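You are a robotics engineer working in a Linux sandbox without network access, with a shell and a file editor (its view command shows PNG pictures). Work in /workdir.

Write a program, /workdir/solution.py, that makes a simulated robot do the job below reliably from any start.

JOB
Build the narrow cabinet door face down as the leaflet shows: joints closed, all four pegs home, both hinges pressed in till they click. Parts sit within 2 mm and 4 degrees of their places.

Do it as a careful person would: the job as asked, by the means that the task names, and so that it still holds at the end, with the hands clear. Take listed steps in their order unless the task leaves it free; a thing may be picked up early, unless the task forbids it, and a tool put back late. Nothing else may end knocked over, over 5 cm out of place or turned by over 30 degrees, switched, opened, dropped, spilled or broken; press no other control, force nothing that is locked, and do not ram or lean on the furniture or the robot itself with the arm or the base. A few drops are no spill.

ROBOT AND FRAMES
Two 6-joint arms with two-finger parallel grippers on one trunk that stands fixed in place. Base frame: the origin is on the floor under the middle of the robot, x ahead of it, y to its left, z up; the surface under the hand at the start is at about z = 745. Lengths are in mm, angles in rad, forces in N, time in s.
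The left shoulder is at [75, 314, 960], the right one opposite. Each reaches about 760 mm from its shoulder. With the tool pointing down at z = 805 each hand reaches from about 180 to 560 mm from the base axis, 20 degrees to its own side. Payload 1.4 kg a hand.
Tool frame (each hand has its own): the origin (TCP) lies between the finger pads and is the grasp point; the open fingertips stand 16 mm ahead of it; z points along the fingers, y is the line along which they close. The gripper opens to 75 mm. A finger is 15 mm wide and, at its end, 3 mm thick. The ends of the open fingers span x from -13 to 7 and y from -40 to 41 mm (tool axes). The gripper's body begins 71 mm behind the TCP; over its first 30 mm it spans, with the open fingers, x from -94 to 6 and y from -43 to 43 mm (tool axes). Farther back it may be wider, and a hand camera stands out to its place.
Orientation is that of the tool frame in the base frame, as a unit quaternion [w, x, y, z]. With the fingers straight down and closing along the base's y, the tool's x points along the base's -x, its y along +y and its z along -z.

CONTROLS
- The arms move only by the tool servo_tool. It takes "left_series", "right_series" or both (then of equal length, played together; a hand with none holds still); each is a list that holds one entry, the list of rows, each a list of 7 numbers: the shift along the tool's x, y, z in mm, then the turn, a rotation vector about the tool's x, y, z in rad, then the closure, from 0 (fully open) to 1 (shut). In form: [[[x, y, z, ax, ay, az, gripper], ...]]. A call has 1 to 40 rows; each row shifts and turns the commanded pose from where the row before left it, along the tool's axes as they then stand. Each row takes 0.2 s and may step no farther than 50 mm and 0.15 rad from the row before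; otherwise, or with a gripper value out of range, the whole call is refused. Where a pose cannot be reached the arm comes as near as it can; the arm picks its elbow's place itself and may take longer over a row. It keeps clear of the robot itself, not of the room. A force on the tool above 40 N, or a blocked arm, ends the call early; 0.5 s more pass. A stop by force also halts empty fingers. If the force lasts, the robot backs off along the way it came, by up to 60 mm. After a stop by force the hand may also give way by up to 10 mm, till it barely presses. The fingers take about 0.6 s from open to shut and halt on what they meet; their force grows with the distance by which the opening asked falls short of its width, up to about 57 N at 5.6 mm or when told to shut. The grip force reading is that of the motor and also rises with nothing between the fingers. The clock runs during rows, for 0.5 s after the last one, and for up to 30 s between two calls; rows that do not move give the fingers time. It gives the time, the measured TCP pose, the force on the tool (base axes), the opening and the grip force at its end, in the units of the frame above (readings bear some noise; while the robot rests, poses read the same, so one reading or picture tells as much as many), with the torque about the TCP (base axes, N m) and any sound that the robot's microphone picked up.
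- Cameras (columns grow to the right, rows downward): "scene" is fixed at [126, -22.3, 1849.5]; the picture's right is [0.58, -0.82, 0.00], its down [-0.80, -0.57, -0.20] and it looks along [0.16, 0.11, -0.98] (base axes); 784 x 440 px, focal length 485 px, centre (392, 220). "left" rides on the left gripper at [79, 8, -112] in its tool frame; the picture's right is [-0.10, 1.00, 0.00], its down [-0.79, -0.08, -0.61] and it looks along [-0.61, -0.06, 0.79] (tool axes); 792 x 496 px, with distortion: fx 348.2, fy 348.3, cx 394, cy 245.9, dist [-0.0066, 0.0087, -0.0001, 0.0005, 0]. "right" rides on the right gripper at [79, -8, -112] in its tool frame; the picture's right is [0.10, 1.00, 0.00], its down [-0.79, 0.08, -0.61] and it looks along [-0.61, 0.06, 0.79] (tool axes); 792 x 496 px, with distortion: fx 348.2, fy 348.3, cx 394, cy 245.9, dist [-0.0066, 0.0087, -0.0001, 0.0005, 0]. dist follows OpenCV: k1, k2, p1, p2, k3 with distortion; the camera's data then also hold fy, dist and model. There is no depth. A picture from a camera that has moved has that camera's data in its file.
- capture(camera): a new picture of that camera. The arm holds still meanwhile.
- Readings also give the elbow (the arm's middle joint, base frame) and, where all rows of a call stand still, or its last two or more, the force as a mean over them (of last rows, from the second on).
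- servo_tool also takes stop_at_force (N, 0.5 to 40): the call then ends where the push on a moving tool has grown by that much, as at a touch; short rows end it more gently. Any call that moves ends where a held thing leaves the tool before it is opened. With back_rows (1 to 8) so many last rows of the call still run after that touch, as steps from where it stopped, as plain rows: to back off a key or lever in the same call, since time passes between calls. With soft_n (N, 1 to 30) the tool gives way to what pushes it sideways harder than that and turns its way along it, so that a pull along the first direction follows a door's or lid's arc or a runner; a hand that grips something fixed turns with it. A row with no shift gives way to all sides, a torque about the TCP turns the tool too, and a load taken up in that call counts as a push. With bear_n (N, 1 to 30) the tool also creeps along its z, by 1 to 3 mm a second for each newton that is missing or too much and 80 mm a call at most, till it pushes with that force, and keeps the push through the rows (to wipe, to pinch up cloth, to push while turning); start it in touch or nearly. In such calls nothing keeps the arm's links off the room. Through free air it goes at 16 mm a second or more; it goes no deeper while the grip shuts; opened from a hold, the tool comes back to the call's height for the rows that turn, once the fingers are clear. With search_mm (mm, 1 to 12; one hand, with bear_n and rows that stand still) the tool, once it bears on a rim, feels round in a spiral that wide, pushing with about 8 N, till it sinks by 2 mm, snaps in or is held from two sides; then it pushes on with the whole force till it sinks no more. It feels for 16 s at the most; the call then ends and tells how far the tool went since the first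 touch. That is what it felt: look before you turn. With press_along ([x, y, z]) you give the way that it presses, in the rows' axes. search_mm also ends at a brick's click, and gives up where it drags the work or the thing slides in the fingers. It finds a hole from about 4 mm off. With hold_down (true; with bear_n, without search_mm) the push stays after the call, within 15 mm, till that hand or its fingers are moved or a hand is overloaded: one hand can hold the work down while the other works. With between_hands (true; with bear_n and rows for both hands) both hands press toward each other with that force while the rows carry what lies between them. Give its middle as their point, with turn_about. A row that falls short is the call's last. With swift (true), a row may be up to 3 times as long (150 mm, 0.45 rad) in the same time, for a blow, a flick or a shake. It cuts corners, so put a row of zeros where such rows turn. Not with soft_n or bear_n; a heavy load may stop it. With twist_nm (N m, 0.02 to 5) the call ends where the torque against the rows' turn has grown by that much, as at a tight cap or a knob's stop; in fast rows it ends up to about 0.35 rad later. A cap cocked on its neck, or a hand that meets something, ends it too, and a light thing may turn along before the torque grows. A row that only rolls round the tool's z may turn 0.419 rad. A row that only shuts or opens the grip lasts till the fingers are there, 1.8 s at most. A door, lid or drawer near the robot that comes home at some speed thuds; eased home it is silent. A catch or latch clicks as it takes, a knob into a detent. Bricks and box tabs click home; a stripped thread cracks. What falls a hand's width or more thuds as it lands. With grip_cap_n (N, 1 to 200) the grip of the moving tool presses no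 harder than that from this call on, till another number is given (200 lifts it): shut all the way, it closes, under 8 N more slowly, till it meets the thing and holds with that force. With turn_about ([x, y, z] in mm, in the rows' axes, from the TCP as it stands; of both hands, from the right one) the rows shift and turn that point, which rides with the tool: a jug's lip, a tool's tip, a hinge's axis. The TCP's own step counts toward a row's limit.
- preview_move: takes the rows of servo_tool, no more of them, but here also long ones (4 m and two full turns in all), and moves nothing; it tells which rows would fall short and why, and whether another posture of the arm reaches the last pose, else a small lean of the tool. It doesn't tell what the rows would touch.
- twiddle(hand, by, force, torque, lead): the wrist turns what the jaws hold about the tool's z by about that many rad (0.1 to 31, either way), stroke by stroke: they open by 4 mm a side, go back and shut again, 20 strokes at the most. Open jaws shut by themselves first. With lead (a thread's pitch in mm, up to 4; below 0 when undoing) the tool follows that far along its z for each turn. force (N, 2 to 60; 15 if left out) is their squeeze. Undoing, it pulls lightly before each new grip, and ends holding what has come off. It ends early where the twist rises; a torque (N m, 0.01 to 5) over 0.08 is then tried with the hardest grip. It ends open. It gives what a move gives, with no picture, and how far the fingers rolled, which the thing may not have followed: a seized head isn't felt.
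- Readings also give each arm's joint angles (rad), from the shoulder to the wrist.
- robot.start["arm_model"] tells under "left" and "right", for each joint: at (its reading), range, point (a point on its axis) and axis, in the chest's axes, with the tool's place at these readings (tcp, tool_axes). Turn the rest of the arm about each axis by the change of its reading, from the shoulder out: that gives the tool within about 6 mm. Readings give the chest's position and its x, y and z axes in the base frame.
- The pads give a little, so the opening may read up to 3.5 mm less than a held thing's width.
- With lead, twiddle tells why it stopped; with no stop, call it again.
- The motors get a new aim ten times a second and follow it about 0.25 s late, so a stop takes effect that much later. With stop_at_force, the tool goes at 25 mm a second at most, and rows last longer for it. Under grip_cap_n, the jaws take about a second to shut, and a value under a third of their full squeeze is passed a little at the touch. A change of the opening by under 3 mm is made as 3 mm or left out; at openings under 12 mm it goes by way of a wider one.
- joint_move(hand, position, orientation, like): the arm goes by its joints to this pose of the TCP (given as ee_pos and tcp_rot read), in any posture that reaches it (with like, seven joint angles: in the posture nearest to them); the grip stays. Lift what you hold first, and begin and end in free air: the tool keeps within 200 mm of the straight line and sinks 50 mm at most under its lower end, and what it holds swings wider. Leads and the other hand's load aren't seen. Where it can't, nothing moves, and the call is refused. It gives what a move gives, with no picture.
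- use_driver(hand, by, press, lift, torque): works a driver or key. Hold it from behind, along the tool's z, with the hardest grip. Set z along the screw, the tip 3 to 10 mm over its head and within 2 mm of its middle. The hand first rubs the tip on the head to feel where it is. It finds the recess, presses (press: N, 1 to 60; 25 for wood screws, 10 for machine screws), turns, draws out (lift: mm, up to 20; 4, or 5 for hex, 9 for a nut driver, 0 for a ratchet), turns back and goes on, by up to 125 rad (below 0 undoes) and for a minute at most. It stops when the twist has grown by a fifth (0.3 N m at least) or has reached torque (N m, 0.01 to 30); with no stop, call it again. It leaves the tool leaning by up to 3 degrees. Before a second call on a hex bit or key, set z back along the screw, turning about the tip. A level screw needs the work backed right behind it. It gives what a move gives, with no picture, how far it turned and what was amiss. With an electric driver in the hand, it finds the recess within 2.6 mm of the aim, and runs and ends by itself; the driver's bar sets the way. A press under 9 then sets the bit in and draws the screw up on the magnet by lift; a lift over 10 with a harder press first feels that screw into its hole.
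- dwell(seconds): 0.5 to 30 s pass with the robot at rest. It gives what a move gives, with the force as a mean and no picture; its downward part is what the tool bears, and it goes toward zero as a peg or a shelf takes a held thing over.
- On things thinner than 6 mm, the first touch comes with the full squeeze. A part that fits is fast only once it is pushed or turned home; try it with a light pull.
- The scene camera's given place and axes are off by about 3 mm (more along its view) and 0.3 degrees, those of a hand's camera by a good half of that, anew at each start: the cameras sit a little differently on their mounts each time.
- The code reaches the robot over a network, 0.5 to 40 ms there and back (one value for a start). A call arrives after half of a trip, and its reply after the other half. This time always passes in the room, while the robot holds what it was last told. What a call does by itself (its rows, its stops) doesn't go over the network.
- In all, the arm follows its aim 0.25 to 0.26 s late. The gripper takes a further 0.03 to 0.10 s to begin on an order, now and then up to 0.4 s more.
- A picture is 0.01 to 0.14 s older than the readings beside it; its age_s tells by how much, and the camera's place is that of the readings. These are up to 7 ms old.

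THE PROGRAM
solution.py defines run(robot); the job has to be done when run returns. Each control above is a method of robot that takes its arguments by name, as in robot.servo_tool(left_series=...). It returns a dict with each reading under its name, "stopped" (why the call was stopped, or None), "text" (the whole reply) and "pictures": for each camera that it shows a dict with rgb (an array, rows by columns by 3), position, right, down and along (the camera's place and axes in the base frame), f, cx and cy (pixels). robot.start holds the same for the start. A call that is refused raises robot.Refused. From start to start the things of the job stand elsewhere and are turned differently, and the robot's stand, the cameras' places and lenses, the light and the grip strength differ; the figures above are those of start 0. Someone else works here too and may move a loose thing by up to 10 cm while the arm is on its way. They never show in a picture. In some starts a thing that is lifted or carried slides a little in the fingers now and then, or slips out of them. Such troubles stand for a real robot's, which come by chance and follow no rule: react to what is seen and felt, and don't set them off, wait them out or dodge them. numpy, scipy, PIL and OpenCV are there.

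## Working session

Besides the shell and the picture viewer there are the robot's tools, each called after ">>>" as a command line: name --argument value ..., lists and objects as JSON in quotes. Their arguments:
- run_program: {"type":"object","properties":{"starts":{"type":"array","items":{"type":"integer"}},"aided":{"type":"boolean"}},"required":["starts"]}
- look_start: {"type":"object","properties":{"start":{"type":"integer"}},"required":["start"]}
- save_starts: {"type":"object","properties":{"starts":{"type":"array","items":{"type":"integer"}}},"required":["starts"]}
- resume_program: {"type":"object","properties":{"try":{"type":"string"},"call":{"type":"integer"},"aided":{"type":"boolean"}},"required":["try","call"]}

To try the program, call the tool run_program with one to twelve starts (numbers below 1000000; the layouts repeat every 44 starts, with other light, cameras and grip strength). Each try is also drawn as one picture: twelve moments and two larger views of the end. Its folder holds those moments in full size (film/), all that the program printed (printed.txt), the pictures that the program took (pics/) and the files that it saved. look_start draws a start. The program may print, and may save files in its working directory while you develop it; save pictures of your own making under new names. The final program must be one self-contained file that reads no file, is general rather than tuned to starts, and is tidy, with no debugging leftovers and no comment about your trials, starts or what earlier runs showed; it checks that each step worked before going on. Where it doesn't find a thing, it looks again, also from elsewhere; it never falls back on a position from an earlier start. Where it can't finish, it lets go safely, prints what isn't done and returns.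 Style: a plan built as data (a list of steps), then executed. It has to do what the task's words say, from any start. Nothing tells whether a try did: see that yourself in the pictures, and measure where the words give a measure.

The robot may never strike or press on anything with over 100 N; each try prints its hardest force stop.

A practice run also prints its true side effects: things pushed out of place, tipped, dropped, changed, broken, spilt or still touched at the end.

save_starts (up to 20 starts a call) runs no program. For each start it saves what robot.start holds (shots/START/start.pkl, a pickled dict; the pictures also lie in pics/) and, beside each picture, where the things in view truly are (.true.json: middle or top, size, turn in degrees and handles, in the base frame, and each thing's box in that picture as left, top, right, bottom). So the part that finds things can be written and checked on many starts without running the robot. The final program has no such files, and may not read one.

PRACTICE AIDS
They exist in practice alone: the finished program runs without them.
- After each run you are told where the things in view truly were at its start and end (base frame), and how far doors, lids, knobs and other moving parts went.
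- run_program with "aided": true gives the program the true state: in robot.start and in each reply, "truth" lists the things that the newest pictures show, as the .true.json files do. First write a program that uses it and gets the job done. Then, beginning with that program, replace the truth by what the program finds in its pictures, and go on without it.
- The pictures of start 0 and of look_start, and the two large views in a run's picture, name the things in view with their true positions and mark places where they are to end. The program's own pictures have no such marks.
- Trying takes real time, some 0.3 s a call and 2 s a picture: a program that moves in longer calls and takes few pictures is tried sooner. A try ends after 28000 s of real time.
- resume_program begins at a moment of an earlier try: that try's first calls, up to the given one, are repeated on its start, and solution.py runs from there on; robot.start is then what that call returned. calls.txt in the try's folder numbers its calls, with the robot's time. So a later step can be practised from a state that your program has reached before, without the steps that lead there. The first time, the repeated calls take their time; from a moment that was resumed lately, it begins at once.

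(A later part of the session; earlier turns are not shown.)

>>> run_program --starts '[90,93,96,103,106,107,112,114,116,120,121,123]'

```text
start 90: the program ran to its end; ended at 1314 s after 826 calls; force stops 0; side effects: none; picture: runs/040_start90/film.png
truly, at the start (base frame, mm): bored stile middle [561.0, 115.0, 763.0], turned -90.0 degrees; plain stile middle [537.0, 482.0, 763.0], turned -1.0 degrees; door rail middle [338.0, -67.0, 763.0], turned 176.0 degrees; door rail middle [372.0, -221.0, 763.0], turned 90.0 degrees; raised door panel middle [517.0, -170.0, 760.0], turned -90.0 degrees; walnut peg middle [511.0, 395.0, 772.0], turned -90.0 degrees; walnut peg middle [511.0, 350.0, 772.0], turned -90.0 degrees; walnut peg middle [561.0, 395.0, 772.0], turned -90.0 degrees; walnut peg middle [561.0, 350.0, 772.0], turned -90.0 degrees; press-in hinge middle [333.0, 387.0, 766.0], turned 88.0 degrees; press-in hinge middle [414.0, 385.0, 766.0], turned 40.0 degrees; door layout board middle [549.0, 115.0, 756.0], turned -90.0 degrees
truly, at the end (base frame, mm): bored stile middle [567.0, 119.0, 763.0], turned -90.0 degrees; plain stile middle [466.0, 119.0, 763.0], turned 90.0 degrees; door rail middle [516.0, 244.0, 763.0], turned -90.0 degrees; door rail middle [517.0, -4.0, 763.0], turned 90.0 degrees; raised door panel middle [516.0, 119.0, 760.0], turned -89.0 degrees; walnut peg middle [554.0, 243.0, 775.0], turned -146.0 degrees; walnut peg middle [479.0, -5.0, 775.0], turned -150.0 degrees; walnut peg middle [555.0, -5.0, 775.0], turned -168.0 degrees; walnut peg middle [477.0, 243.0, 775.0], turned -79.0 degrees; press-in hinge middle [570.0, 57.0, 798.0], turned -90.0 degrees; press-in hinge middle [569.0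, 181.0, 798.0], turned -89.0 degrees; folded orange t-shirt middle [454.0, -481.0, 774.0], turned -89.0 degrees; folded orange t-shirt middle [462.0, -478.0, 754.0], turned -91.0 degrees; door layout board middle [549.0, 115.0, 756.0], turned -90.0 degrees
Setback: the hinge is not safe in the hand
Setback: the hinge is not safe in the hand

start 93: the program ran to its end; ended at 1498 s after 860 calls; force stops 0; side effects: none; picture: runs/040_start93/film.png
truly, at the start (base frame, mm): bored stile middle [451.0, 46.0, 763.0], turned -90.0 degrees; plain stile middle [346.0, 411.0, 763.0], turned 0.0 degrees; door rail middle [257.0, -79.0, 763.0], turned 141.0 degrees; door rail middle [230.0, -288.0, 763.0], turned -140.0 degrees; raised door panel middle [405.0, -239.0, 760.0], turned -90.0 degrees; walnut peg middle [401.0, 326.0, 772.0], turned -90.0 degrees; walnut peg middle [401.0, 281.0, 772.0], turned -90.0 degrees; walnut peg middle [451.0, 326.0, 772.0], turned -90.0 degrees; walnut peg middle [451.0, 281.0, 772.0], turned -90.0 degrees; press-in hinge middle [240.0, 304.0, 790.0], turned -90.0 degrees; press-in hinge middle [320.0, 304.0, 790.0], turned -90.0 degrees; door layout board middle [438.0, 46.0, 756.0], turned -90.0 degrees; cabinet door leaflet middle [601.0, 46.0, 887.0], turned -90.0 degrees
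truly, at the end (base frame, mm): bored stile middle [456.0, 46.0, 763.0], turned -90.0 degrees; plain stile middle [356.0, 45.0, 763.0], turned 90.0 degrees; door rail middle [405.0, 169.0, 763.0], turned -90.0 degrees; door rail middle [406.0, -79.0, 763.0], turned 90.0 degrees; raised door panel middle [407.0, 45.0, 760.0], turned -90.0 degrees; walnut peg middle [367.0, 169.0, 775.0], turned -89.0 degrees; walnut peg middle [443.0, 170.0, 775.0], turned -59.0 degrees; walnut peg middle [445.0, -78.0, 775.0], turned -164.0 degrees; walnut peg middle [369.0, -79.0, 775.0], turned -89.0 degrees; press-in hinge middle [225.0, 312.0, 790.0], turned -20.0 degrees; press-in hinge middle [458.0, 108.0, 798.0], turned -90.0 degrees; folded orange t-shirt middle [354.0, -531.0, 774.0], turned -89.0 degrees; folded orange t-shirt middle [362.0, -528.0, 754.0], turned -91.0 degrees; door layout board middle [439.0, 46.0, 756.0], turned -90.0 degrees
Setback: the hinge is not reached by the fingers
Setback: the hinge is not reached by the fingers
Setback: the hinge is not reached by the fingers
Setback: the hinge is not reached by the fingers
Setback: the hinge is not reached by the fingers
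Setback: the left hand has met something
Setback: the hinge is not reached by the fingers
Setback: the left hand has met something
Setback: the hinge is not reached by the fingers
Setback: the left hand has met something
Setback: the hinge is not reached by the fingers
Setback: the hinge is not reached by the fingers

start 96: the program ran to its end; ended at 1238 s after 733 calls; force stops 0; side effects: none; picture: runs/040_start96/film.png
truly, at the start (base frame, mm): bored stile middle [551.0, 96.0, 763.0], turned -90.0 degrees; plain stile middle [421.0, 383.0, 763.0], turned 94.0 degrees; door rail middle [313.0, -61.0, 763.0], turned 147.0 degrees; door rail middle [355.0, -193.0, 763.0], turned 138.0 degrees; raised door panel middle [505.0, -189.0, 760.0], turned -90.0 degrees; walnut peg middle [501.0, 376.0, 772.0], turned -90.0 degrees; walnut peg middle [501.0, 331.0, 772.0], turned -90.0 degrees; walnut peg middle [551.0, 376.0, 772.0], turned -90.0 degrees; walnut peg middle [551.0, 331.0, 772.0], turned -90.0 degrees; press-in hinge middle [622.0, 390.0, 766.0], turned 137.0 degrees; press-in hinge middle [305.0, 384.0, 766.0], turned 118.0 degrees; door layout board middle [538.0, 96.0, 756.0], turned -90.0 degrees
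truly, at the end (base frame, mm): bored stile middle [556.0, 100.0, 763.0], turned -90.0 degrees; plain stile middle [455.0, 99.0, 763.0], turned 90.0 degrees; door rail middle [506.0, 224.0, 763.0], turned -90.0 degrees; door rail middle [506.0, -24.0, 763.0], turned 90.0 degrees; raised door panel middle [506.0, 99.0, 760.0], turned 90.0 degrees; walnut peg middle [544.0, 223.0, 775.0], turned -168.0 degrees; walnut peg middle [468.0, -25.0, 775.0], turned -75.0 degrees; walnut peg middle [544.0, -25.0, 775.0], turned -169.0 degrees; walnut peg middle [468.0, 223.0, 775.0], turned 60.0 degrees; press-in hinge middle [559.0, 38.0, 798.0], turned -90.0 degrees; press-in hinge middle [559.0, 162.0, 798.0], turned -90.0 degrees; folded orange t-shirt middle [454.0, -481.0, 774.0], turned -89.0 degrees; folded orange t-shirt middle [462.0, -478.0, 754.0], turned -91.0 degrees; door layout board middle [538.0, 96.0, 756.0], turned -90.0 degrees

start 103: the program ran to its end; ended at 1270 s after 796 calls; force stops 0; side effects: none; picture: runs/040_start103/film.png
truly, at the start (base frame, mm): bored stile middle [551.0, 96.0, 763.0], turned -90.0 degrees; plain stile middle [423.0, 454.0, 763.0], turned 175.0 degrees; door rail middle [349.0, -76.0, 763.0], turned -147.0 degrees; door rail middle [360.0, -239.0, 763.0], turned 90.0 degrees; raised door panel middle [505.0, -189.0, 760.0], turned -90.0 degrees; walnut peg middle [501.0, 376.0, 772.0], turned -90.0 degrees; walnut peg middle [501.0, 331.0, 772.0], turned -90.0 degrees; walnut peg middle [551.0, 376.0, 772.0], turned -90.0 degrees; walnut peg middle [551.0, 331.0, 772.0], turned -90.0 degrees; press-in hinge middle [340.0, 354.0, 790.0], turned -90.0 degrees; press-in hinge middle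 [420.0, 354.0, 790.0], turned -90.0 degrees; door layout board middle [538.0, 96.0, 756.0], turned -90.0 degrees
truly, at the end (base frame, mm): bored stile middle [556.0, 96.0, 763.0], turned -90.0 degrees; plain stile middle [455.0, 95.0, 763.0], turned 90.0 degrees; door rail middle [505.0, 219.0, 763.0], turned -90.0 degrees; door rail middle [505.0, -29.0, 763.0], turned 90.0 degrees; raised door panel middle [507.0, 96.0, 760.0], turned 90.0 degrees; walnut peg middle [543.0, 220.0, 775.0], turned -165.0 degrees; walnut peg middle [467.0, -29.0, 775.0], turned -78.0 degrees; walnut peg middle [467.0, 219.0, 775.0], turned -90.0 degrees; press-in hinge middle [559.0, 34.0, 798.0], turned -89.0 degrees; press-in hinge middle [559.0, 158.0, 798.0], turned -90.0 degrees; folded orange t-shirt middle [454.0, -481.0, 774.0], turned -89.0 degrees; folded orange t-shirt middle [462.0, -478.0, 754.0], turned -91.0 degrees; door layout board middle [538.0, 96.0, 756.0], turned -90.0 degrees
Setback: the rail is not where it was
Setback: the hinge does not click
Setback: the hinge does not find its hole

start 106: the program ran to its end; ended at 1430 s after 836 calls; force stops 0; side effects: none; picture: runs/040_start106/film.png
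truly, at the start (base frame, mm): bored stile middle [558.0, -1.0, 763.0], turned -90.0 degrees; plain stile middle [453.0, 364.0, 763.0], turned 0.0 degrees; door rail middle [388.0, -78.0, 763.0], turned 86.0 degrees; door rail middle [294.0, -137.0, 763.0], turned -180.0 degrees; raised door panel middle [513.0, -286.0, 760.0], turned -90.0 degrees; press-in hinge middle [333.0, 278.0, 766.0], turned -25.0 degrees; press-in hinge middle [455.0, 257.0, 766.0], turned -18.0 degrees; folded orange t-shirt middle [454.0, -581.0, 774.0], turned -89.0 degrees; folded orange t-shirt middle [463.0, -578.0, 754.0], turned -91.0 degrees
truly, at the end (base frame, mm): bored stile middle [563.0, -9.0, 763.0], turned -90.0 degrees; plain stile middle [462.0, -9.0, 763.0], turned 90.0 degrees; door rail middle [512.0, 115.0, 763.0], turned -90.0 degrees; door rail middle [513.0, -133.0, 763.0], turned 90.0 degrees; raised door panel middle [512.0, -8.0, 760.0], turned -90.0 degrees; walnut peg middle [550.0, -133.0, 775.0], turned -101.0 degrees; walnut peg middle [550.0, 115.0, 775.0], turned -146.0 degrees; walnut peg middle [474.0, 115.0, 775.0], turned -124.0 degrees; walnut peg middle [475.0, -133.0, 775.0], turned -84.0 degrees; press-in hinge middle [565.0, 53.0, 798.0], turned -90.0 degrees; press-in hinge middle [566.0, -71.0, 798.0], turned -90.0 degrees; folded orange t-shirt middle [454.0, -581.0, 774.0], turned -89.0 degrees; folded orange t-shirt middle [463.0, -578.0, 754.0], turned -91.0 degrees
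Setback: the rail is not where it was
Setback: the right arm was stopped: stopped in row 16 (right hand): the held thing left the tool; the commanded pose is now the measured one
Setback: the peg is not where it was
Setback: the right arm was stopped: stopped in row 33 (right hand): the held thing left the tool; the commanded pose is now the measured one
Setback: the left arm was stopped: stopped in row 8 (left hand): the held thing left the tool; the commanded pose is now the measured one

start 107: the program ran to its end; ended at 1363 s after 830 calls; force stops 0; side effects: none; picture: runs/040_start107/film.png
truly, at the start (base frame, mm): bored stile middle [550.0, -4.0, 763.0], turned -90.0 degrees; plain stile middle [445.0, 361.0, 763.0], turned 0.0 degrees; door rail middle [341.0, -199.0, 763.0], turned -151.0 degrees; door rail middle [360.0, -339.0, 763.0], turned 90.0 degrees; raised door panel middle [505.0, -289.0, 760.0], turned -90.0 degrees; walnut peg middle [500.0, 276.0, 772.0], turned -90.0 degrees; walnut peg middle [500.0, 231.0, 772.0], turned -90.0 degrees; walnut peg middle [550.0, 276.0, 772.0], turned -90.0 degrees; walnut peg middle [550.0, 231.0, 772.0], turned -90.0 degrees; press-in hinge middle [473.0, 450.0, 753.0], turned -165.0 degrees; press-in hinge middle [383.0, 285.0, 766.0], turned 168.0 degrees; door layout board middle [538.0, -4.0, 756.0], turned -90.0 degrees; cabinet door leaflet middle [701.0, -4.0, 887.0], turned -90.0 degrees
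truly, at the end (base frame, mm): bored stile middle [555.0, -2.0, 763.0], turned -90.0 degrees; plain stile middle [454.0, -2.0, 763.0], turned 90.0 degrees; door rail middle [505.0, 122.0, 763.0], turned -90.0 degrees; door rail middle [504.0, -126.0, 763.0], turned 90.0 degrees; raised door panel middle [505.0, -2.0, 760.0], turned -90.0 degrees; walnut peg middle [543.0, -126.0, 775.0], turned -101.0 degrees; walnut peg middle [543.0, 122.0, 775.0], turned -45.0 degrees; walnut peg middle [467.0, 122.0, 775.0], turned -124.0 degrees; walnut peg middle [466.0, -126.0, 775.0], turned -101.0 degrees; press-in hinge middle [558.0, -64.0, 798.0], turned -90.0 degrees; press-in hinge middle [558.0, 60.0, 798.0], turned -90.0 degrees; folded orange t-shirt middle [454.0, -581.0, 774.0], turned -89.0 degrees; folded orange t-shirt middle [463.0, -578.0, 754.0], turned -91.0 degrees

start 112: the program ran to its end; ended at 973 s after 599 calls; force stops 0; side effects: none; picture: runs/040_start112/film.png
truly, at the start (base frame, mm): bored stile middle [501.0, 96.0, 763.0], turned -90.0 degrees; plain stile middle [396.0, 461.0, 763.0], turned 0.0 degrees; door rail middle [295.0, -12.0, 763.0], turned -178.0 degrees; door rail middle [271.0, -200.0, 763.0], turned 131.0 degrees; raised door panel middle [455.0, -189.0, 760.0], turned -90.0 degrees; walnut peg middle [451.0, 376.0, 772.0], turned -90.0 degrees; walnut peg middle [451.0, 331.0, 772.0], turned -90.0 degrees; walnut peg middle [501.0, 376.0, 772.0], turned -90.0 degrees; walnut peg middle [501.0, 331.0, 772.0], turned -90.0 degrees; press-in hinge middle [267.0, 381.0, 766.0], turned 146.0 degrees; press-in hinge middle [370.0, 354.0, 790.0], turned -90.0 degrees; door layout board middle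 [488.0, 96.0, 756.0], turned -90.0 degrees; cabinet door leaflet middle [651.0, 96.0, 887.0], turned -90.0 degrees
truly, at the end (base frame, mm): bored stile middle [506.0, 95.0, 763.0], turned -90.0 degrees; plain stile middle [405.0, 95.0, 763.0], turned 90.0 degrees; door rail middle [455.0, 219.0, 763.0], turned -90.0 degrees; door rail middle [456.0, -29.0, 763.0], turned 90.0 degrees; raised door panel middle [456.0, 93.0, 760.0], turned -90.0 degrees; walnut peg middle [417.0, 219.0, 775.0], turned -120.0 degrees; walnut peg middle [493.0, 219.0, 775.0], turned -90.0 degrees; walnut peg middle [494.0, -29.0, 775.0], turned -165.0 degrees; walnut peg middle [418.0, -29.0, 775.0], turned -89.0 degrees; press-in hinge middle [354.0, 317.0, 766.0], turned -79.0 degrees; door layout board middle [488.0, 96.0, 756.0], turned -90.0 degrees; cabinet door leaflet middle [651.0, 96.0, 887.0], turned -90.0 degrees; folded orange t-shirt middle [404.0, -481.0, 774.0], turned -89.0 degrees; folded orange t-shirt middle [412.0, -478.0, 754.0], turned -91.0 degrees
Setback: the rail is not where it was
Setback: the left arm was stopped: stopped in row 9 (left hand): the held thing left the tool; the commanded pose is now the measured one
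Setback: no place to look from
Setback: no place to look from
Setback: no place to look from
Setback: no place to look from
Setback: no place to look from
Setback: no place to look from
Setback: no place to look from
Setback: no place to look from
Setback: no place to look from
Setback: no place to look from
Setback: no place to look from
Setback: no place to look from
Setback: no place to look from
Setback: no place to look from
Setback: no place to look from
Setback: no place to look from
Setback: no place to look from
Setback: no place to look from
Setback: no place to look from
Setback: no place to look from
Setback: no place to look from
Setback: no place to look from
Setback: no place to look from
Setback: no place to look from
Setback: no place to look from
Setback: no place to look from
Setback: no place to look from
Setback: no place to look from
Setback: no place to look from
Setback: no place to look from
Setback: no place to look from
Setback: no place to look from
Setback: no place to look from
Setback: no place to look from
Setback: no place to look from
Setback: no place to look from
Setback: no place to look from
Setback: no place to look from
Setback: no place to look from
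Setback: no place to look from
Setback: no place to look from
Setback: no place to look from
Setback: no place to look from
Setback: no place to look from
Setback: no place to look from
Setback: no place to look from
Setback: no place to look from
Setback: no place to look from
Setback: no place to look from
Setback: no place to look from
Setback: no place to look from
Setback: no place to look from
Setback: no place to look from
Setback: no place to look from
Setback: no place to look from
Setback: no place to look from
Setback: no place to look from
Setback: no place to look from
Setback: no place to look from
Setback: no place to look from
Setback: no place to look from
Setback: no place to look from
Setback: no clear way for the left arm
Setback: no clear way for the left arm

start 114: the program ran to its end; ended at 1297 s after 768 calls; force stops 0; side effects: none; picture: runs/040_start114/film.png
truly, at the start (base frame, mm): bored stile middle [556.0, 3.0, 763.0], turned -90.0 degrees; plain stile middle [453.0, 368.0, 763.0], turned 0.0 degrees; door rail middle [339.0, -183.0, 763.0], turned -116.0 degrees; door rail middle [365.0, -331.0, 763.0], turned 90.0 degrees; raised door panel middle [510.0, -282.0, 760.0], turned -90.0 degrees; walnut peg middle [507.0, 283.0, 772.0], turned -90.0 degrees; walnut peg middle [507.0, 238.0, 772.0], turned -90.0 degrees; walnut peg middle [557.0, 283.0, 772.0], turned -90.0 degrees; walnut peg middle [557.0, 238.0, 772.0], turned -90.0 degrees; press-in hinge middle [292.0, 259.0, 765.0], turned -48.0 degrees; press-in hinge middle [427.0, 262.0, 790.0], turned -90.0 degrees; door layout board middle [544.0, 3.0, 756.0], turned -90.0 degrees; cabinet door leaflet middle [707.0, 2.0, 887.0], turned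 -90.0 degrees
truly, at the end (base frame, mm): bored stile middle [562.0, 0.0, 763.0], turned -90.0 degrees; plain stile middle [461.0, 1.0, 763.0], turned 90.0 degrees; door rail middle [512.0, 124.0, 763.0], turned -90.0 degrees; raised door panel middle [512.0, 0.0, 760.0], turned -90.0 degrees; walnut peg middle [550.0, 124.0, 775.0], turned -45.0 degrees; walnut peg middle [473.0, 125.0, 775.0], turned -107.0 degrees; press-in hinge middle [564.0, -62.0, 798.0], turned -90.0 degrees; press-in hinge middle [565.0, 62.0, 798.0], turned -90.0 degrees; folded orange t-shirt middle [454.0, -581.0, 774.0], turned -89.0 degrees; folded orange t-shirt middle [462.0, -578.0, 754.0], turned -91.0 degrees
Setback: the left arm was stopped: stopped in row 14 (left hand): the held thing left the tool; the commanded pose is now the measured one
Setback: the right arm was stopped: stopped in row 6 (right hand): the held thing left the tool; the commanded pose is now the measured one
Setback: the left arm was stopped: stopped in row 6 (left hand): the held thing left the tool; the commanded pose is now the measured one

start 116: the program ran to its end; ended at 1148 s after 733 calls; force stops 0; side effects: none; picture: runs/040_start116/film.png
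truly, at the start (base frame, mm): bored stile middle [501.0, 146.0, 763.0], turned -90.0 degrees; plain stile middle [424.0, 540.0, 763.0], turned 16.0 degrees; door rail middle [255.0, -97.0, 763.0], turned -168.0 degrees; door rail middle [284.0, 35.0, 763.0], turned 24.0 degrees; raised door panel middle [455.0, -139.0, 760.0], turned -90.0 degrees; walnut peg middle [451.0, 426.0, 772.0], turned -90.0 degrees; walnut peg middle [451.0, 381.0, 772.0], turned -90.0 degrees; walnut peg middle [501.0, 426.0, 772.0], turned -90.0 degrees; walnut peg middle [501.0, 381.0, 772.0], turned -90.0 degrees; press-in hinge middle [264.0, 419.0, 766.0], turned 130.0 degrees; press-in hinge middle [387.0, 399.0, 766.0], turned -21.0 degrees; door layout board middle [488.0, 146.0, 756.0], turned -90.0 degrees; cabinet door leaflet middle [651.0, 146.0, 887.0], turned -90.0 degrees
truly, at the end (base frame, mm): bored stile middle [506.0, 139.0, 763.0], turned -90.0 degrees; plain stile middle [405.0, 139.0, 763.0], turned 90.0 degrees; door rail middle [455.0, 15.0, 763.0], turned 90.0 degrees; door rail middle [456.0, 263.0, 763.0], turned -90.0 degrees; raised door panel middle [455.0, 140.0, 760.0], turned -90.0 degrees; walnut peg middle [417.0, 15.0, 775.0], turned -132.0 degrees; walnut peg middle [493.0, 263.0, 775.0], turned -79.0 degrees; walnut peg middle [494.0, 15.0, 775.0], turned -166.0 degrees; walnut peg middle [417.0, 263.0, 775.0], turned -101.0 degrees; press-in hinge middle [509.0, 77.0, 798.0], turned -90.0 degrees; press-in hinge middle [509.0, 201.0, 798.0], turned -90.0 degrees; folded orange t-shirt middle [404.0, -431.0, 774.0], turned -89.0 degrees; folded orange t-shirt middle [413.0, -428.0, 754.0], turned -91.0 degrees; door layout board middle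 [488.0, 146.0, 756.0], turned -90.0 degrees

start 120: the program ran to its end; ended at 1013 s after 601 calls; force stops 0; side effects: none; picture: runs/040_start120/film.png
truly, at the start (base frame, mm): bored stile middle [501.0, 96.0, 763.0], turned -90.0 degrees; plain stile middle [515.0, 482.0, 763.0], turned 175.0 degrees; door rail middle [272.0, -89.0, 763.0], turned 59.0 degrees; door rail middle [310.0, -239.0, 763.0], turned 90.0 degrees; raised door panel middle [455.0, -189.0, 760.0], turned -90.0 degrees; walnut peg middle [451.0, 376.0, 772.0], turned -90.0 degrees; walnut peg middle [451.0, 331.0, 772.0], turned -90.0 degrees; walnut peg middle [501.0, 376.0, 772.0], turned -90.0 degrees; walnut peg middle [501.0, 331.0, 772.0], turned -90.0 degrees; press-in hinge middle [286.0, 393.0, 766.0], turned 14.0 degrees; press-in hinge middle [370.0, 354.0, 790.0], turned -90.0 degrees; door layout board middle [488.0, 96.0, 756.0], turned -90.0 degrees; cabinet door leaflet middle [651.0, 96.0, 887.0], turned -90.0 degrees
truly, at the end (base frame, mm): bored stile middle [506.0, 99.0, 763.0], turned -90.0 degrees; plain stile middle [405.0, 99.0, 763.0], turned 90.0 degrees; door rail middle [456.0, 223.0, 763.0], turned -90.0 degrees; door rail middle [456.0, -25.0, 763.0], turned 90.0 degrees; raised door panel middle [455.0, 98.0, 760.0], turned -90.0 degrees; walnut peg middle [418.0, 223.0, 775.0], turned -121.0 degrees; walnut peg middle [494.0, 223.0, 775.0], turned -75.0 degrees; walnut peg middle [418.0, -25.0, 775.0], turned 180.0 degrees; walnut peg middle [494.0, -25.0, 775.0], turned -77.0 degrees; press-in hinge middle [509.0, 37.0, 798.0], turned -90.0 degrees; press-in hinge middle [509.0, 161.0, 798.0], turned -90.0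 degrees; folded orange t-shirt middle [404.0, -481.0, 774.0], turned -89.0 degrees; folded orange t-shirt middle [412.0, -478.0, 754.0], turned -91.0 degrees; door layout board middle [488.0, 96.0, 756.0], turned -90.0 degrees

start 121: the program ran to its end; ended at 1453 s after 875 calls; force stops 0; side effects: none; picture: runs/040_start121/film.png
truly, at the start (base frame, mm): bored stile middle [551.0, 46.0, 763.0], turned -90.0 degrees; plain stile middle [446.0, 411.0, 763.0], turned 0.0 degrees; door rail middle [352.0, -118.0, 763.0], turned 81.0 degrees; door rail middle [344.0, -269.0, 763.0], turned -64.0 degrees; raised door panel middle [505.0, -239.0, 760.0], turned -90.0 degrees; walnut peg middle [501.0, 326.0, 772.0], turned -90.0 degrees; walnut peg middle [501.0, 281.0, 772.0], turned -90.0 degrees; walnut peg middle [551.0, 326.0, 772.0], turned -90.0 degrees; walnut peg middle [551.0, 281.0, 772.0], turned -90.0 degrees; press-in hinge middle [366.0, 312.0, 769.0], turned 86.0 degrees; press-in hinge middle [420.0, 304.0, 790.0], turned -91.0 degrees; door layout board middle [538.0, 46.0, 756.0], turned -90.0 degrees; cabinet door leaflet middle [701.0, 46.0, 887.0], turned -90.0 degrees
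truly, at the end (base frame, mm): bored stile middle [555.0, 43.0, 763.0], turned -90.0 degrees; plain stile middle [454.0, 43.0, 763.0], turned 90.0 degrees; door rail middle [505.0, 167.0, 763.0], turned -90.0 degrees; door rail middle [504.0, -81.0, 763.0], turned 89.0 degrees; raised door panel middle [506.0, 43.0, 760.0], turned -90.0 degrees; walnut peg middle [543.0, 167.0, 775.0], turned -169.0 degrees; walnut peg middle [467.0, 168.0, 775.0], turned -105.0 degrees; walnut peg middle [542.0, -81.0, 775.0], turned -170.0 degrees; walnut peg middle [466.0, -81.0, 775.0], turned -89.0 degrees; press-in hinge middle [557.0, -19.0, 798.0], turned -90.0 degrees; press-in hinge middle [558.0, 105.0, 798.0], turned -91.0 degrees; folded orange t-shirt middle [454.0, -531.0, 774.0], turned -89.0 degrees; folded orange t-shirt middle [462.0, -528.0, 754.0], turned -91.0 degrees
Setback: the right arm was stopped: stopped in row 9 (right hand): the held thing left the tool; the commanded pose is now the measured one
Setback: the panel is not where it was
Setback: the right arm was stopped: stopped in row 6 (right hand): the held thing left the tool; the commanded pose is now the measured one
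Setback: the hinge is not safe in the hand
Setback: the hinge does not find its hole

start 123: the program ran to its end; ended at 448 s after 250 calls; force stops 0; side effects: none; picture: runs/040_start123/film.png
truly, at the start (base frame, mm): bored stile middle [550.0, -4.0, 763.0], turned -90.0 degrees; plain stile middle [519.0, 373.0, 763.0], turned -13.0 degrees; door rail middle [328.0, -91.0, 763.0], turned 132.0 degrees; door rail middle [360.0, -339.0, 763.0], turned 90.0 degrees; raised door panel middle [505.0, -289.0, 760.0], turned -90.0 degrees; walnut peg middle [501.0, 276.0, 772.0], turned -90.0 degrees; walnut peg middle [501.0, 231.0, 772.0], turned -90.0 degrees; walnut peg middle [551.0, 276.0, 772.0], turned -90.0 degrees; walnut peg middle [551.0, 231.0, 772.0], turned -90.0 degrees; press-in hinge middle [340.0, 254.0, 790.0], turned -90.0 degrees; press-in hinge middle [420.0, 254.0, 790.0], turned -90.0 degrees; door layout board middle [538.0, -4.0, 756.0], turned -90.0 degrees; cabinet door leaflet middle [701.0, -4.0, 887.0], turned -90.0 degrees
truly, at the end (base frame, mm): bored stile middle [556.0, -6.0, 763.0], turned -90.0 degrees; plain stile middle [524.0, 370.0, 763.0], turned -12.0 degrees; door rail middle [506.0, 119.0, 763.0], turned -90.0 degrees; door rail middle [506.0, -129.0, 763.0], turned 90.0 degrees; raised door panel middle [505.0, -5.0, 760.0], turned 89.0 degrees; walnut peg middle [501.0, 276.0, 772.0], turned -90.0 degrees; walnut peg middle [501.0, 231.0, 772.0], turned -90.0 degrees; walnut peg middle [551.0, 231.0, 772.0], turned -90.0 degrees; press-in hinge middle [340.0, 254.0, 790.0], turned -90.0 degrees; press-in hinge middle [420.0, 254.0, 790.0], turned -90.0 degrees; folded orange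 t-shirt middle [454.0, -581.0, 774.0], turned -89.0 degrees; folded orange t-shirt middle [462.0, -578.0, 754.0], turned -91.0 degrees
Setback: the left arm was stopped: stopped in row 6 (left hand): the held thing left the tool; the commanded pose is now the measured one
Setback: no grip takes the plain stile to its place
Setback: no grip takes the plain stile to its place
Setback: no grip takes the plain stile to its place
Setback: no grip takes the plain stile to its place
Setback: no grip takes the plain stile to its place
Setback: no grip takes the plain stile to its place
Setback: no grip takes the plain stile to its place
Setback: no grip takes the plain stile to its place
Setback: no grip takes the plain stile to its place
Setback: no grip takes the plain stile to its place
Setback: no grip takes the plain stile to its place
```

```bash
cd /workdir; ls; wc -l src/*.py; for s in 93 112 123; do echo == $s; grep -e PASSED -e SETBACK -e END -e CRASH runs/040_start$s/notes.txt | cut -c1-200 | uniq -c | head -40; done
```

```text
__pycache__
build.py
cfg.py
dev.py
devrun.py
ed.py
jl.py
kin.py
mk_hinge.py
mont.py
multi.py
nt.sh
off.py
old
pics
replay.py
runs
shapes.py
shots
show.py
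solution.py
src
start0
stops.py
stub.py
t.py
t2.py
t_cap.py
t_close.py
t_cov.py
t_dims.py
t_fing.py
t_flip.py
t_force.py
t_fric.py
t_fric2.py
t_fric3.py
t_fric4.py
t_gauge.py
t_groove.py
t_hinge.py
t_lying.py
t_margin.py
t_n3.py
t_noise.py
t_noise2.py
t_peg.py
t_peg2.py
t_peg3.py
t_plan.py
t_push.py
t_room.py
t_slid.py
t_survey.py
t_turn.py
t_zoom.py
tr.py
truth.py
tt.py
two.sh
v
vis.py
   172 src/p1_geometry.py
   181 src/p2_shapes.py
   184 src/p3_vision.py
   142 src/p4_chart.py
   250 src/p5_arm.py
   502 src/p6_shop.py
    59 src/p7_parts.py
   366 src/p8_hands.py
   484 src/p9_job.py
  2340 total
== 93
      1 [40] PASSED bored stile against the fence
      1 [106] PASSED left rail
      1 [171] PASSED right rail
      1 [229] PASSED panel
      1 [446] PASSED plain stile
      1 [533] PASSED far left peg
      1 [580] PASSED far right peg
      1 [622] PASSED near right peg
      1 [665] PASSED near left peg
      1 [703] PASSED left hinge
      1 [714] SETBACK the hinge is not reached by the fingers 
      1 [728] SETBACK the hinge is not reached by the fingers 
      1 [742] SETBACK the hinge is not reached by the fingers 
      1 [756] SETBACK the hinge is not reached by the fingers 
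      1 [771] SETBACK the hinge is not reached by the fingers 
      1 [781] SETBACK the left hand has met something 
      1 [793] SETBACK the hinge is not reached by the fingers 
      1 [802] SETBACK the left hand has met something 
      1 [815] SETBACK the hinge is not reached by the fingers 
      1 [825] SETBACK the left hand has met something 
      1 [839] SETBACK the hinge is not reached by the fingers 
      1 [854] SETBACK the hinge is not reached by the fingers 
      1 [860] END ['right hinge', 'panel centred'] time 1498.30 cpu 196.33
== 112
      1 [44] PASSED bored stile against the fence
      1 [48] SETBACK the rail is not where it was 
      1 [99] PASSED left rail
      1 [161] PASSED right rail
      1 [217] PASSED panel
      1 [282] PASSED plain stile
      1 [322] PASSED far left peg
      1 [362] PASSED far right peg
      1 [412] PASSED near right peg
      1 [456] PASSED near left peg
      1 [467] SETBACK the left arm was stopped: stopped in row 9 (left hand): the held thing left the tool; the commanded pose is now the measured one 
      1 [471] SETBACK no place to look from 
      1 [473] SETBACK no place to look from 
      1 [475] SETBACK no place to look from 
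      1 [477] SETBACK no place to look from 
      1 [479] SETBACK no place to look from 
      1 [481] SETBACK no place to look from 
      1 [483] SETBACK no place to look from 
      1 [485] SETBACK no place to look from 
      1 [487] SETBACK no place to look from 
      1 [489] SETBACK no place to look from 
      1 [491] SETBACK no place to look from 
      1 [493] SETBACK no place to look from 
      1 [495] SETBACK no place to look from 
      1 [497] SETBACK no place to look from 
      1 [499] SETBACK no place to look from 
      1 [501] SETBACK no place to look from 
      1 [503] SETBACK no place to look from 
      1 [505] SETBACK no place to look from 
      1 [507] SETBACK no place to look from 
      1 [509] SETBACK no place to look from 
      1 [511] SETBACK no place to look from 
      1 [513] SETBACK no place to look from 
      1 [515] SETBACK no place to look from 
      1 [517] SETBACK no place to look from 
      1 [519] SETBACK no place to look from 
      1 [521] SETBACK no place to look from 
      1 [523] SETBACK no place to look from 
      1 [525] SETBACK no place to look from 
      1 [527] SETBACK no place to look from 
== 123
      1 [44] PASSED bored stile against the fence
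      1 [96] PASSED left rail
      1 [135] PASSED right rail
      1 [207] PASSED panel
      1 [218] SETBACK the left arm was stopped: stopped in row 6 (left hand): the held thing left the tool; the commanded pose is now the measured one 
      1 [226] SETBACK no grip takes the plain stile to its place 
      1 [228] SETBACK no grip takes the plain stile to its place 
      1 [230] SETBACK no grip takes the plain stile to its place 
      1 [232] SETBACK no grip takes the plain stile to its place 
      1 [234] SETBACK no grip takes the plain stile to its place 
      1 [236] SETBACK no grip takes the plain stile to its place 
      1 [238] SETBACK no grip takes the plain stile to its place 
      1 [240] SETBACK no grip takes the plain stile to its place 
      1 [242] SETBACK no grip takes the plain stile to its place 
      1 [244] SETBACK no grip takes the plain stile to its place 
      1 [246] SETBACK no grip takes the plain stile to its place 
      1 [250] END ['plain stile', 'far left peg', 'far right peg', 'near right peg', 'near left peg', 'left hinge', 'right hinge', 'panel centred'] time 448.00 cpu 161.10
```

```bash
cd /workdir; cat src/p5_arm.py
```

```text
from p4_chart import *
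# ---------------------------------------------------------------- driving one arm

LEADS = np.array([(-0.9, 6.1), (-3.1, 21.6), (-2.5, 14.4), (0.3, 13.2), (0, 14.8), (-0.7, 13.5)]) / 1000
LEADS_PER_LOAD = np.array([(0, 0), (-7.9, 20.3), (-5.3, 6.6), (-3, 6), (0, 0), (0, 0)]) / 1000
LEAD_SPREAD = np.array([variances(0.003, 0.002)] * 6)
SCATTER = np.array([0.0015, 0.003, 0.0045, 0.002, 0.0013, 0.002])
PITCHING = np.array([0, 1, 1, 1, 0, 0], bool)
SUBSETS = [np.array(bits, bool) for bits in itertools.product((0, 1), repeat=6)]


class Arm:
    """Moves a soft arm by its joints' aims, which are set ahead of the goal by the friction and by the force wanted."""

    def __init__(self, robot, hand, chart):
        self.robot, self.hand, self.chart = robot, hand, chart
        self.reply = robot.start
        self.q = read_joints(self.reply, hand)
        self.aim, self.strain = self.q.copy(), np.zeros(6)
        self.learnt, self.unsure = np.zeros((6, 2)), LEAD_SPREAD.copy()
        self.closure, self.load, self.hold, self.pinch, self.width = 0.0, None, np.eye(4), np.zeros(3), 0.0
        self.in_step, self.heard = True, ''

    def leads(self, q):
        """Each joint's bias and friction: it comes to rest behind its aim by the one, plus or minus the other."""
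        bias, friction = (LEADS + LEADS_PER_LOAD * loads(self.hand, q)[:, None] + self.learnt).T
        return bias, np.maximum(friction, 0.003)

    @property
    def effort(self):
        """Which way each joint was last driven against its friction, and how far it is strained beyond that."""
        bias, friction = self.leads(self.q)
        lead = self.aim - self.q - bias
        way = np.clip((lead - self.strain) / friction, -1, 1)
        return np.array([way, lead - friction * way])

    @property
    def give(self):
        """How far the true joints lie from their readings by play and flex."""
        errors = self.chart.errors[self.hand]
        return (np.array([errors[PLAY], errors[FLEX]]) * self.effort).sum(0)

    @property
    def tool(self):
        return self.chart.tool(self.hand, self.q, self.effort)

    @property
    def opening(self):
        return self.reply[self.hand + '_opening']

    @property
    def holds(self):
        """Whether the fingers stand as far apart as they did on the load."""
        return self.load is not None and self.opening > self.width - 2.5

    @property
    def clicked(self):
        return 'snap' in self.heard or 'click' in self.heard

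    @property
    def force(self):
        """What the tool presses with."""
        return -np.array(self.reply.get(self.hand + '_mean force', self.reply[self.hand + '_ft_force']))

    def presses(self, times=1.0):
        """Whether the force is so many times more than friction and a load can account for."""
        return abs(self.force[2]) > 3.5 * times or np.linalg.norm(self.force[:2]) > 5.5 * times

    def joints(self, T, margin=0.06):
        """The joints for the true tool pose T, or None where that leaves too little room to press and correct."""
        q = self.chart.joints(self.hand, T)
        if q is None or q[2] < 0.5 or (q < JOINT_LOW + margin).any() or (q > JOINT_HIGH - margin).any():
            return None
        return q

    def take_in(self, reply):
        q = read_joints(reply, self.hand)
        self.chart.travelled(self.hand, np.linalg.norm(q - self.q))
        self.reply, self.q = reply, q
        self.heard += str(reply.get('heard') or '')
        if self.load:
            self.load.T = self.tool @ self.hold

    def send(self, aims, rest=2, pace=35.0, **options):
        """Plays the aims as rows; returns whether all of them ran."""
        rows, here = [], forward(self.hand, self.aim)
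        for aim in aims:
            start, aim = self.aim, np.clip(aim, JOINT_LOW + 0.005, JOINT_HIGH - 0.005)
            move = gap(here, forward(self.hand, aim))
            count = int(max(np.linalg.norm(move[:3]) / pace, np.linalg.norm(move[3:]) / 0.11, abs(aim - start).max() / 0.15)) + 1
            for k in range(1, count + 1):
                there = forward(self.hand, start + (aim - start) * k / count)
                step = inv(here) @ there
                rows.append([*map(float, step[:3, 3]), *map(float, rotvec(step)), self.closure])
                here = there
            self.aim = aim
        rows += [[0.0] * 6 + [self.closure]] * rest
        for first in range(0, len(rows), 40):
            self.take_in(self.robot.servo_tool(**{self.hand + '_series': [rows[first:first + 40]]}, **options))
            if self.reply['stopped']:
                self.lose_aim()
                return False
        return True

    def lose_aim(self):
        self.aim, self.in_step = self.q.copy(), False
        self.strain, self.learnt = np.zeros(6), np.zeros((6, 2))

    def resync(self, anyway=False):
        """Makes the commanded pose known again after a stop; the hand has to be in free air."""
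        if self.in_step and not anyway:
            return
        T = forward(self.hand, self.q)
        x, y, z, w = Rotation.from_matrix(T[:3, :3]).as_quat()
        aim = self.q.copy()
        try:
            self.take_in(self.robot.joint_move(hand=self.hand, position=T[:3, 3].tolist(), orientation=[w, x, y, z],
                                               like=self.reply[self.hand + '_joint angles']))
        except self.robot.Refused:
            return
        self.aim, self.in_step = aim, True
        self.strain, self.learnt = np.zeros(6), np.zeros((6, 2))

    def grip(self, opening, rest=4):
        self.closure = float(np.clip(1 - opening / 75, 0, 1))
        self.send([], rest)

    def strain_for(self, force, point):
        """How far the aims have to lead for the tool to press with force at a point of the tool frame."""
        return self.rates(point)[:3].T @ np.array(force, float) / 1000 / STIFFNESS

    def follow(self, path, force=(0, 0, 0), point=(0, 0, 0), free=True, rest=2, pace=35.0, calm=False):
        """Runs along a list of joint positions, pressing with force; in free air it learns the friction.

        With calm, the pitching joints that are not to move are left to their friction, so that no jitter shifts them.
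        """
        play, spring = self.chart.errors[self.hand][PLAY], 1 - self.chart.errors[self.hand][FLEX]
        before, last, way = self.q.copy(), self.q + self.give, np.zeros(6)
        old, aims, (bias, friction) = self.strain, [], self.leads(self.q)
        aim = self.q + bias + np.clip(self.aim - spring * old - self.q - bias, -friction, friction) * ~(PITCHING & calm)
        self.strain = self.strain_for(force, point) + (self.strain_for(UP * self.load.weight, self.hold[:3, 3]) if self.load else 0)
        for k, q in enumerate(path):
            moves = abs(q - last) > 0.0012
            way, last = np.where(moves, np.sign(q - last), way), np.where(moves, q, last)
            bias, friction = self.leads(q)
            aim = np.where(moves, q + (friction - play) * way + bias, aim)
            aims.append(aim + spring * (old + (self.strain - old) * min(1, (k + 1) / min(len(path), 4))))
        if not self.send(aims, rest, pace):
            kind = Setback if 'left the tool' in self.reply['stopped'] else Blocked
            raise kind('the %s arm was stopped: %s' % (self.hand, self.reply['stopped']))
        trace(self, way, before, free)
        if free and self.presses(2.2):
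            raise Setback('the %s hand has met something' % self.hand)
        if free and not self.presses():
            self.learn(way, self.q - before)

    def learn(self, way, moved):
        """A Kalman filter for each joint's bias and friction, fed with how far it has come to rest behind its aim."""
        kept = np.exp(-3 * np.linalg.norm(moved) - 0.08)
        self.learnt *= (kept if self.in_step else 1, kept)
        self.unsure = kept ** 2 * self.unsure + (1 - kept ** 2) * LEAD_SPREAD * (1 if self.in_step else 4, 1)
        bias, friction = self.leads(self.q)
        miss = np.clip(self.aim - self.strain - self.q - bias - friction * way, -0.015, 0.015)
        H = np.c_[np.ones(6), way] * ((way != 0) & ((abs(moved) > 0.002) | (miss * way > 0)))[:, None]
        PH = np.einsum('jab,jb->ja', self.unsure, H)
        gain = PH / ((PH * H).sum(1) + 0.003 ** 2)[:, None]
        self.unsure -= gain[:, :, None] * PH[:, None]
        self.learnt += gain * miss[:, None]

    def line(self, T, start=None, step=8.0):
        """The joint positions along the straight way to the true tool pose T."""
        start = self.tool if start is None else start
        move = gap(start, T)
        count = int(max(np.linalg.norm(move[:3]) / step, np.linalg.norm(move[3:]) / (0.005 * step))) + 1
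        path = [self.joints(nudge(start, move * k / count), 0.01) for k in range(1, count + 1)]
        if any(q is None for q in path):
            raise OutOfReach('the %s arm cannot reach that far' % self.hand)
        return path

    def straight(self, T, step=8.0, **how):
        self.follow(self.line(T, step=step), **how)

    def press(self, force, point):
        """Bears down with force from where the tool stands; a soft arm that does so may count as blocked."""
        with contextlib.suppress(Blocked):
            self.follow([self.q + self.give] * 4, -UP * force, point, free=False, rest=3)

    def ease(self, way, back=0.6):
        """Stops pressing along way."""
        self.straight(at(*-back * way) @ self.tool, free=False, pace=12.0)
        self.unburden()

    def unburden(self):
        """Draws the aims back till the tool hardly presses, so that nothing jumps when it comes free."""
        for again in range(7):
            if not self.presses(1.3):
                return
            if again:
                self.learnt[:, 0] -= 0.8 * self.strain_for(self.force, (0, 0, 0))
                self.in_step = False
            self.strain = np.zeros(6)
            self.send([self.q + self.leads(self.q)[0]], pace=12.0)

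    def miss(self, T, point=(0, 0, 0)):
        tool = self.tool
        return np.r_[apply(T, point) - apply(tool, point), rotvec(T[:3, :3] @ tool[:3, :3].T)]

    def rates(self, point):
        """How a point of the tool moves with each joint."""
        return jacobian(self.hand, self.q + self.chart.errors[self.hand][OFFSETS], point)

    def fall(self, point):
        """How a point of the tool moves for each mm that the shoulder alone lowers it."""
        return self.rates(point)[:3, 1] / -self.rates(point)[2, 1]

    def stoop(self, drop, point):
        """Lowers a point of the tool gently by the shoulder alone, so that it stays on a known arc."""
        floor = apply(self.tool, point)[2] - min(drop, 10)
        for extra in (0, 2, 5):
            left = apply(self.tool, point)[2] - floor
            if left > 0.8 and not self.presses(1.3):
                self.follow([self.q + self.give + np.eye(6)[1] * (left + extra) / -self.rates(point)[2, 1]], free=False, pace=4.0, calm=True)

    def astray(self, T, tolerance, point, way=UP):
        """The miss in tolerances, and the weights that give it; the first two are taken across way."""
        weights = np.eye(6)
        weights[:2, 2] = -way[:2] / way[2]
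        weights /= np.array(tolerance, float)[:, None]
        return weights @ self.miss(T, point), weights

    def settle(self, T, tolerance, point=(0, 0, 0), way=UP, tries=7, **how):
        """Corrects until a point of the tool is within tolerance of its place, by as few and as fine joints as will do."""
        for k in range(tries):
            miss, weights = self.astray(T, tolerance, point, way)
            if abs(miss).max() <= 1 + 0.2 * k:
                return
            if (abs(miss) > np.maximum(1, np.repeat((4, 0.04), 3) / tolerance)).any():
                self.straight(T, point=point, **how)
                continue
            J = weights @ self.rates(point)
            scatter = SCATTER / np.where(PITCHING, max(np.sin(self.q[2] - 0.24), 0.2), 1)
            options = []
            for used in SUBSETS[1:]:
                A = J[:, used]
                step = np.zeros(6)
                step[used] = np.linalg.solve(A.T @ A + 100 * np.eye(used.sum()), A.T @ miss)
                step /= max(1, abs(step).max() / 0.04)
                options.append((np.sum((miss - J @ step) ** 2) + 0.3 * np.sum((A * scatter[used]) ** 2), step))
            step = min(options, key=lambda option: option[0])[1]
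            self.follow([self.q + self.give + step], point=point, pace=6.0, calm=True, **how)
```

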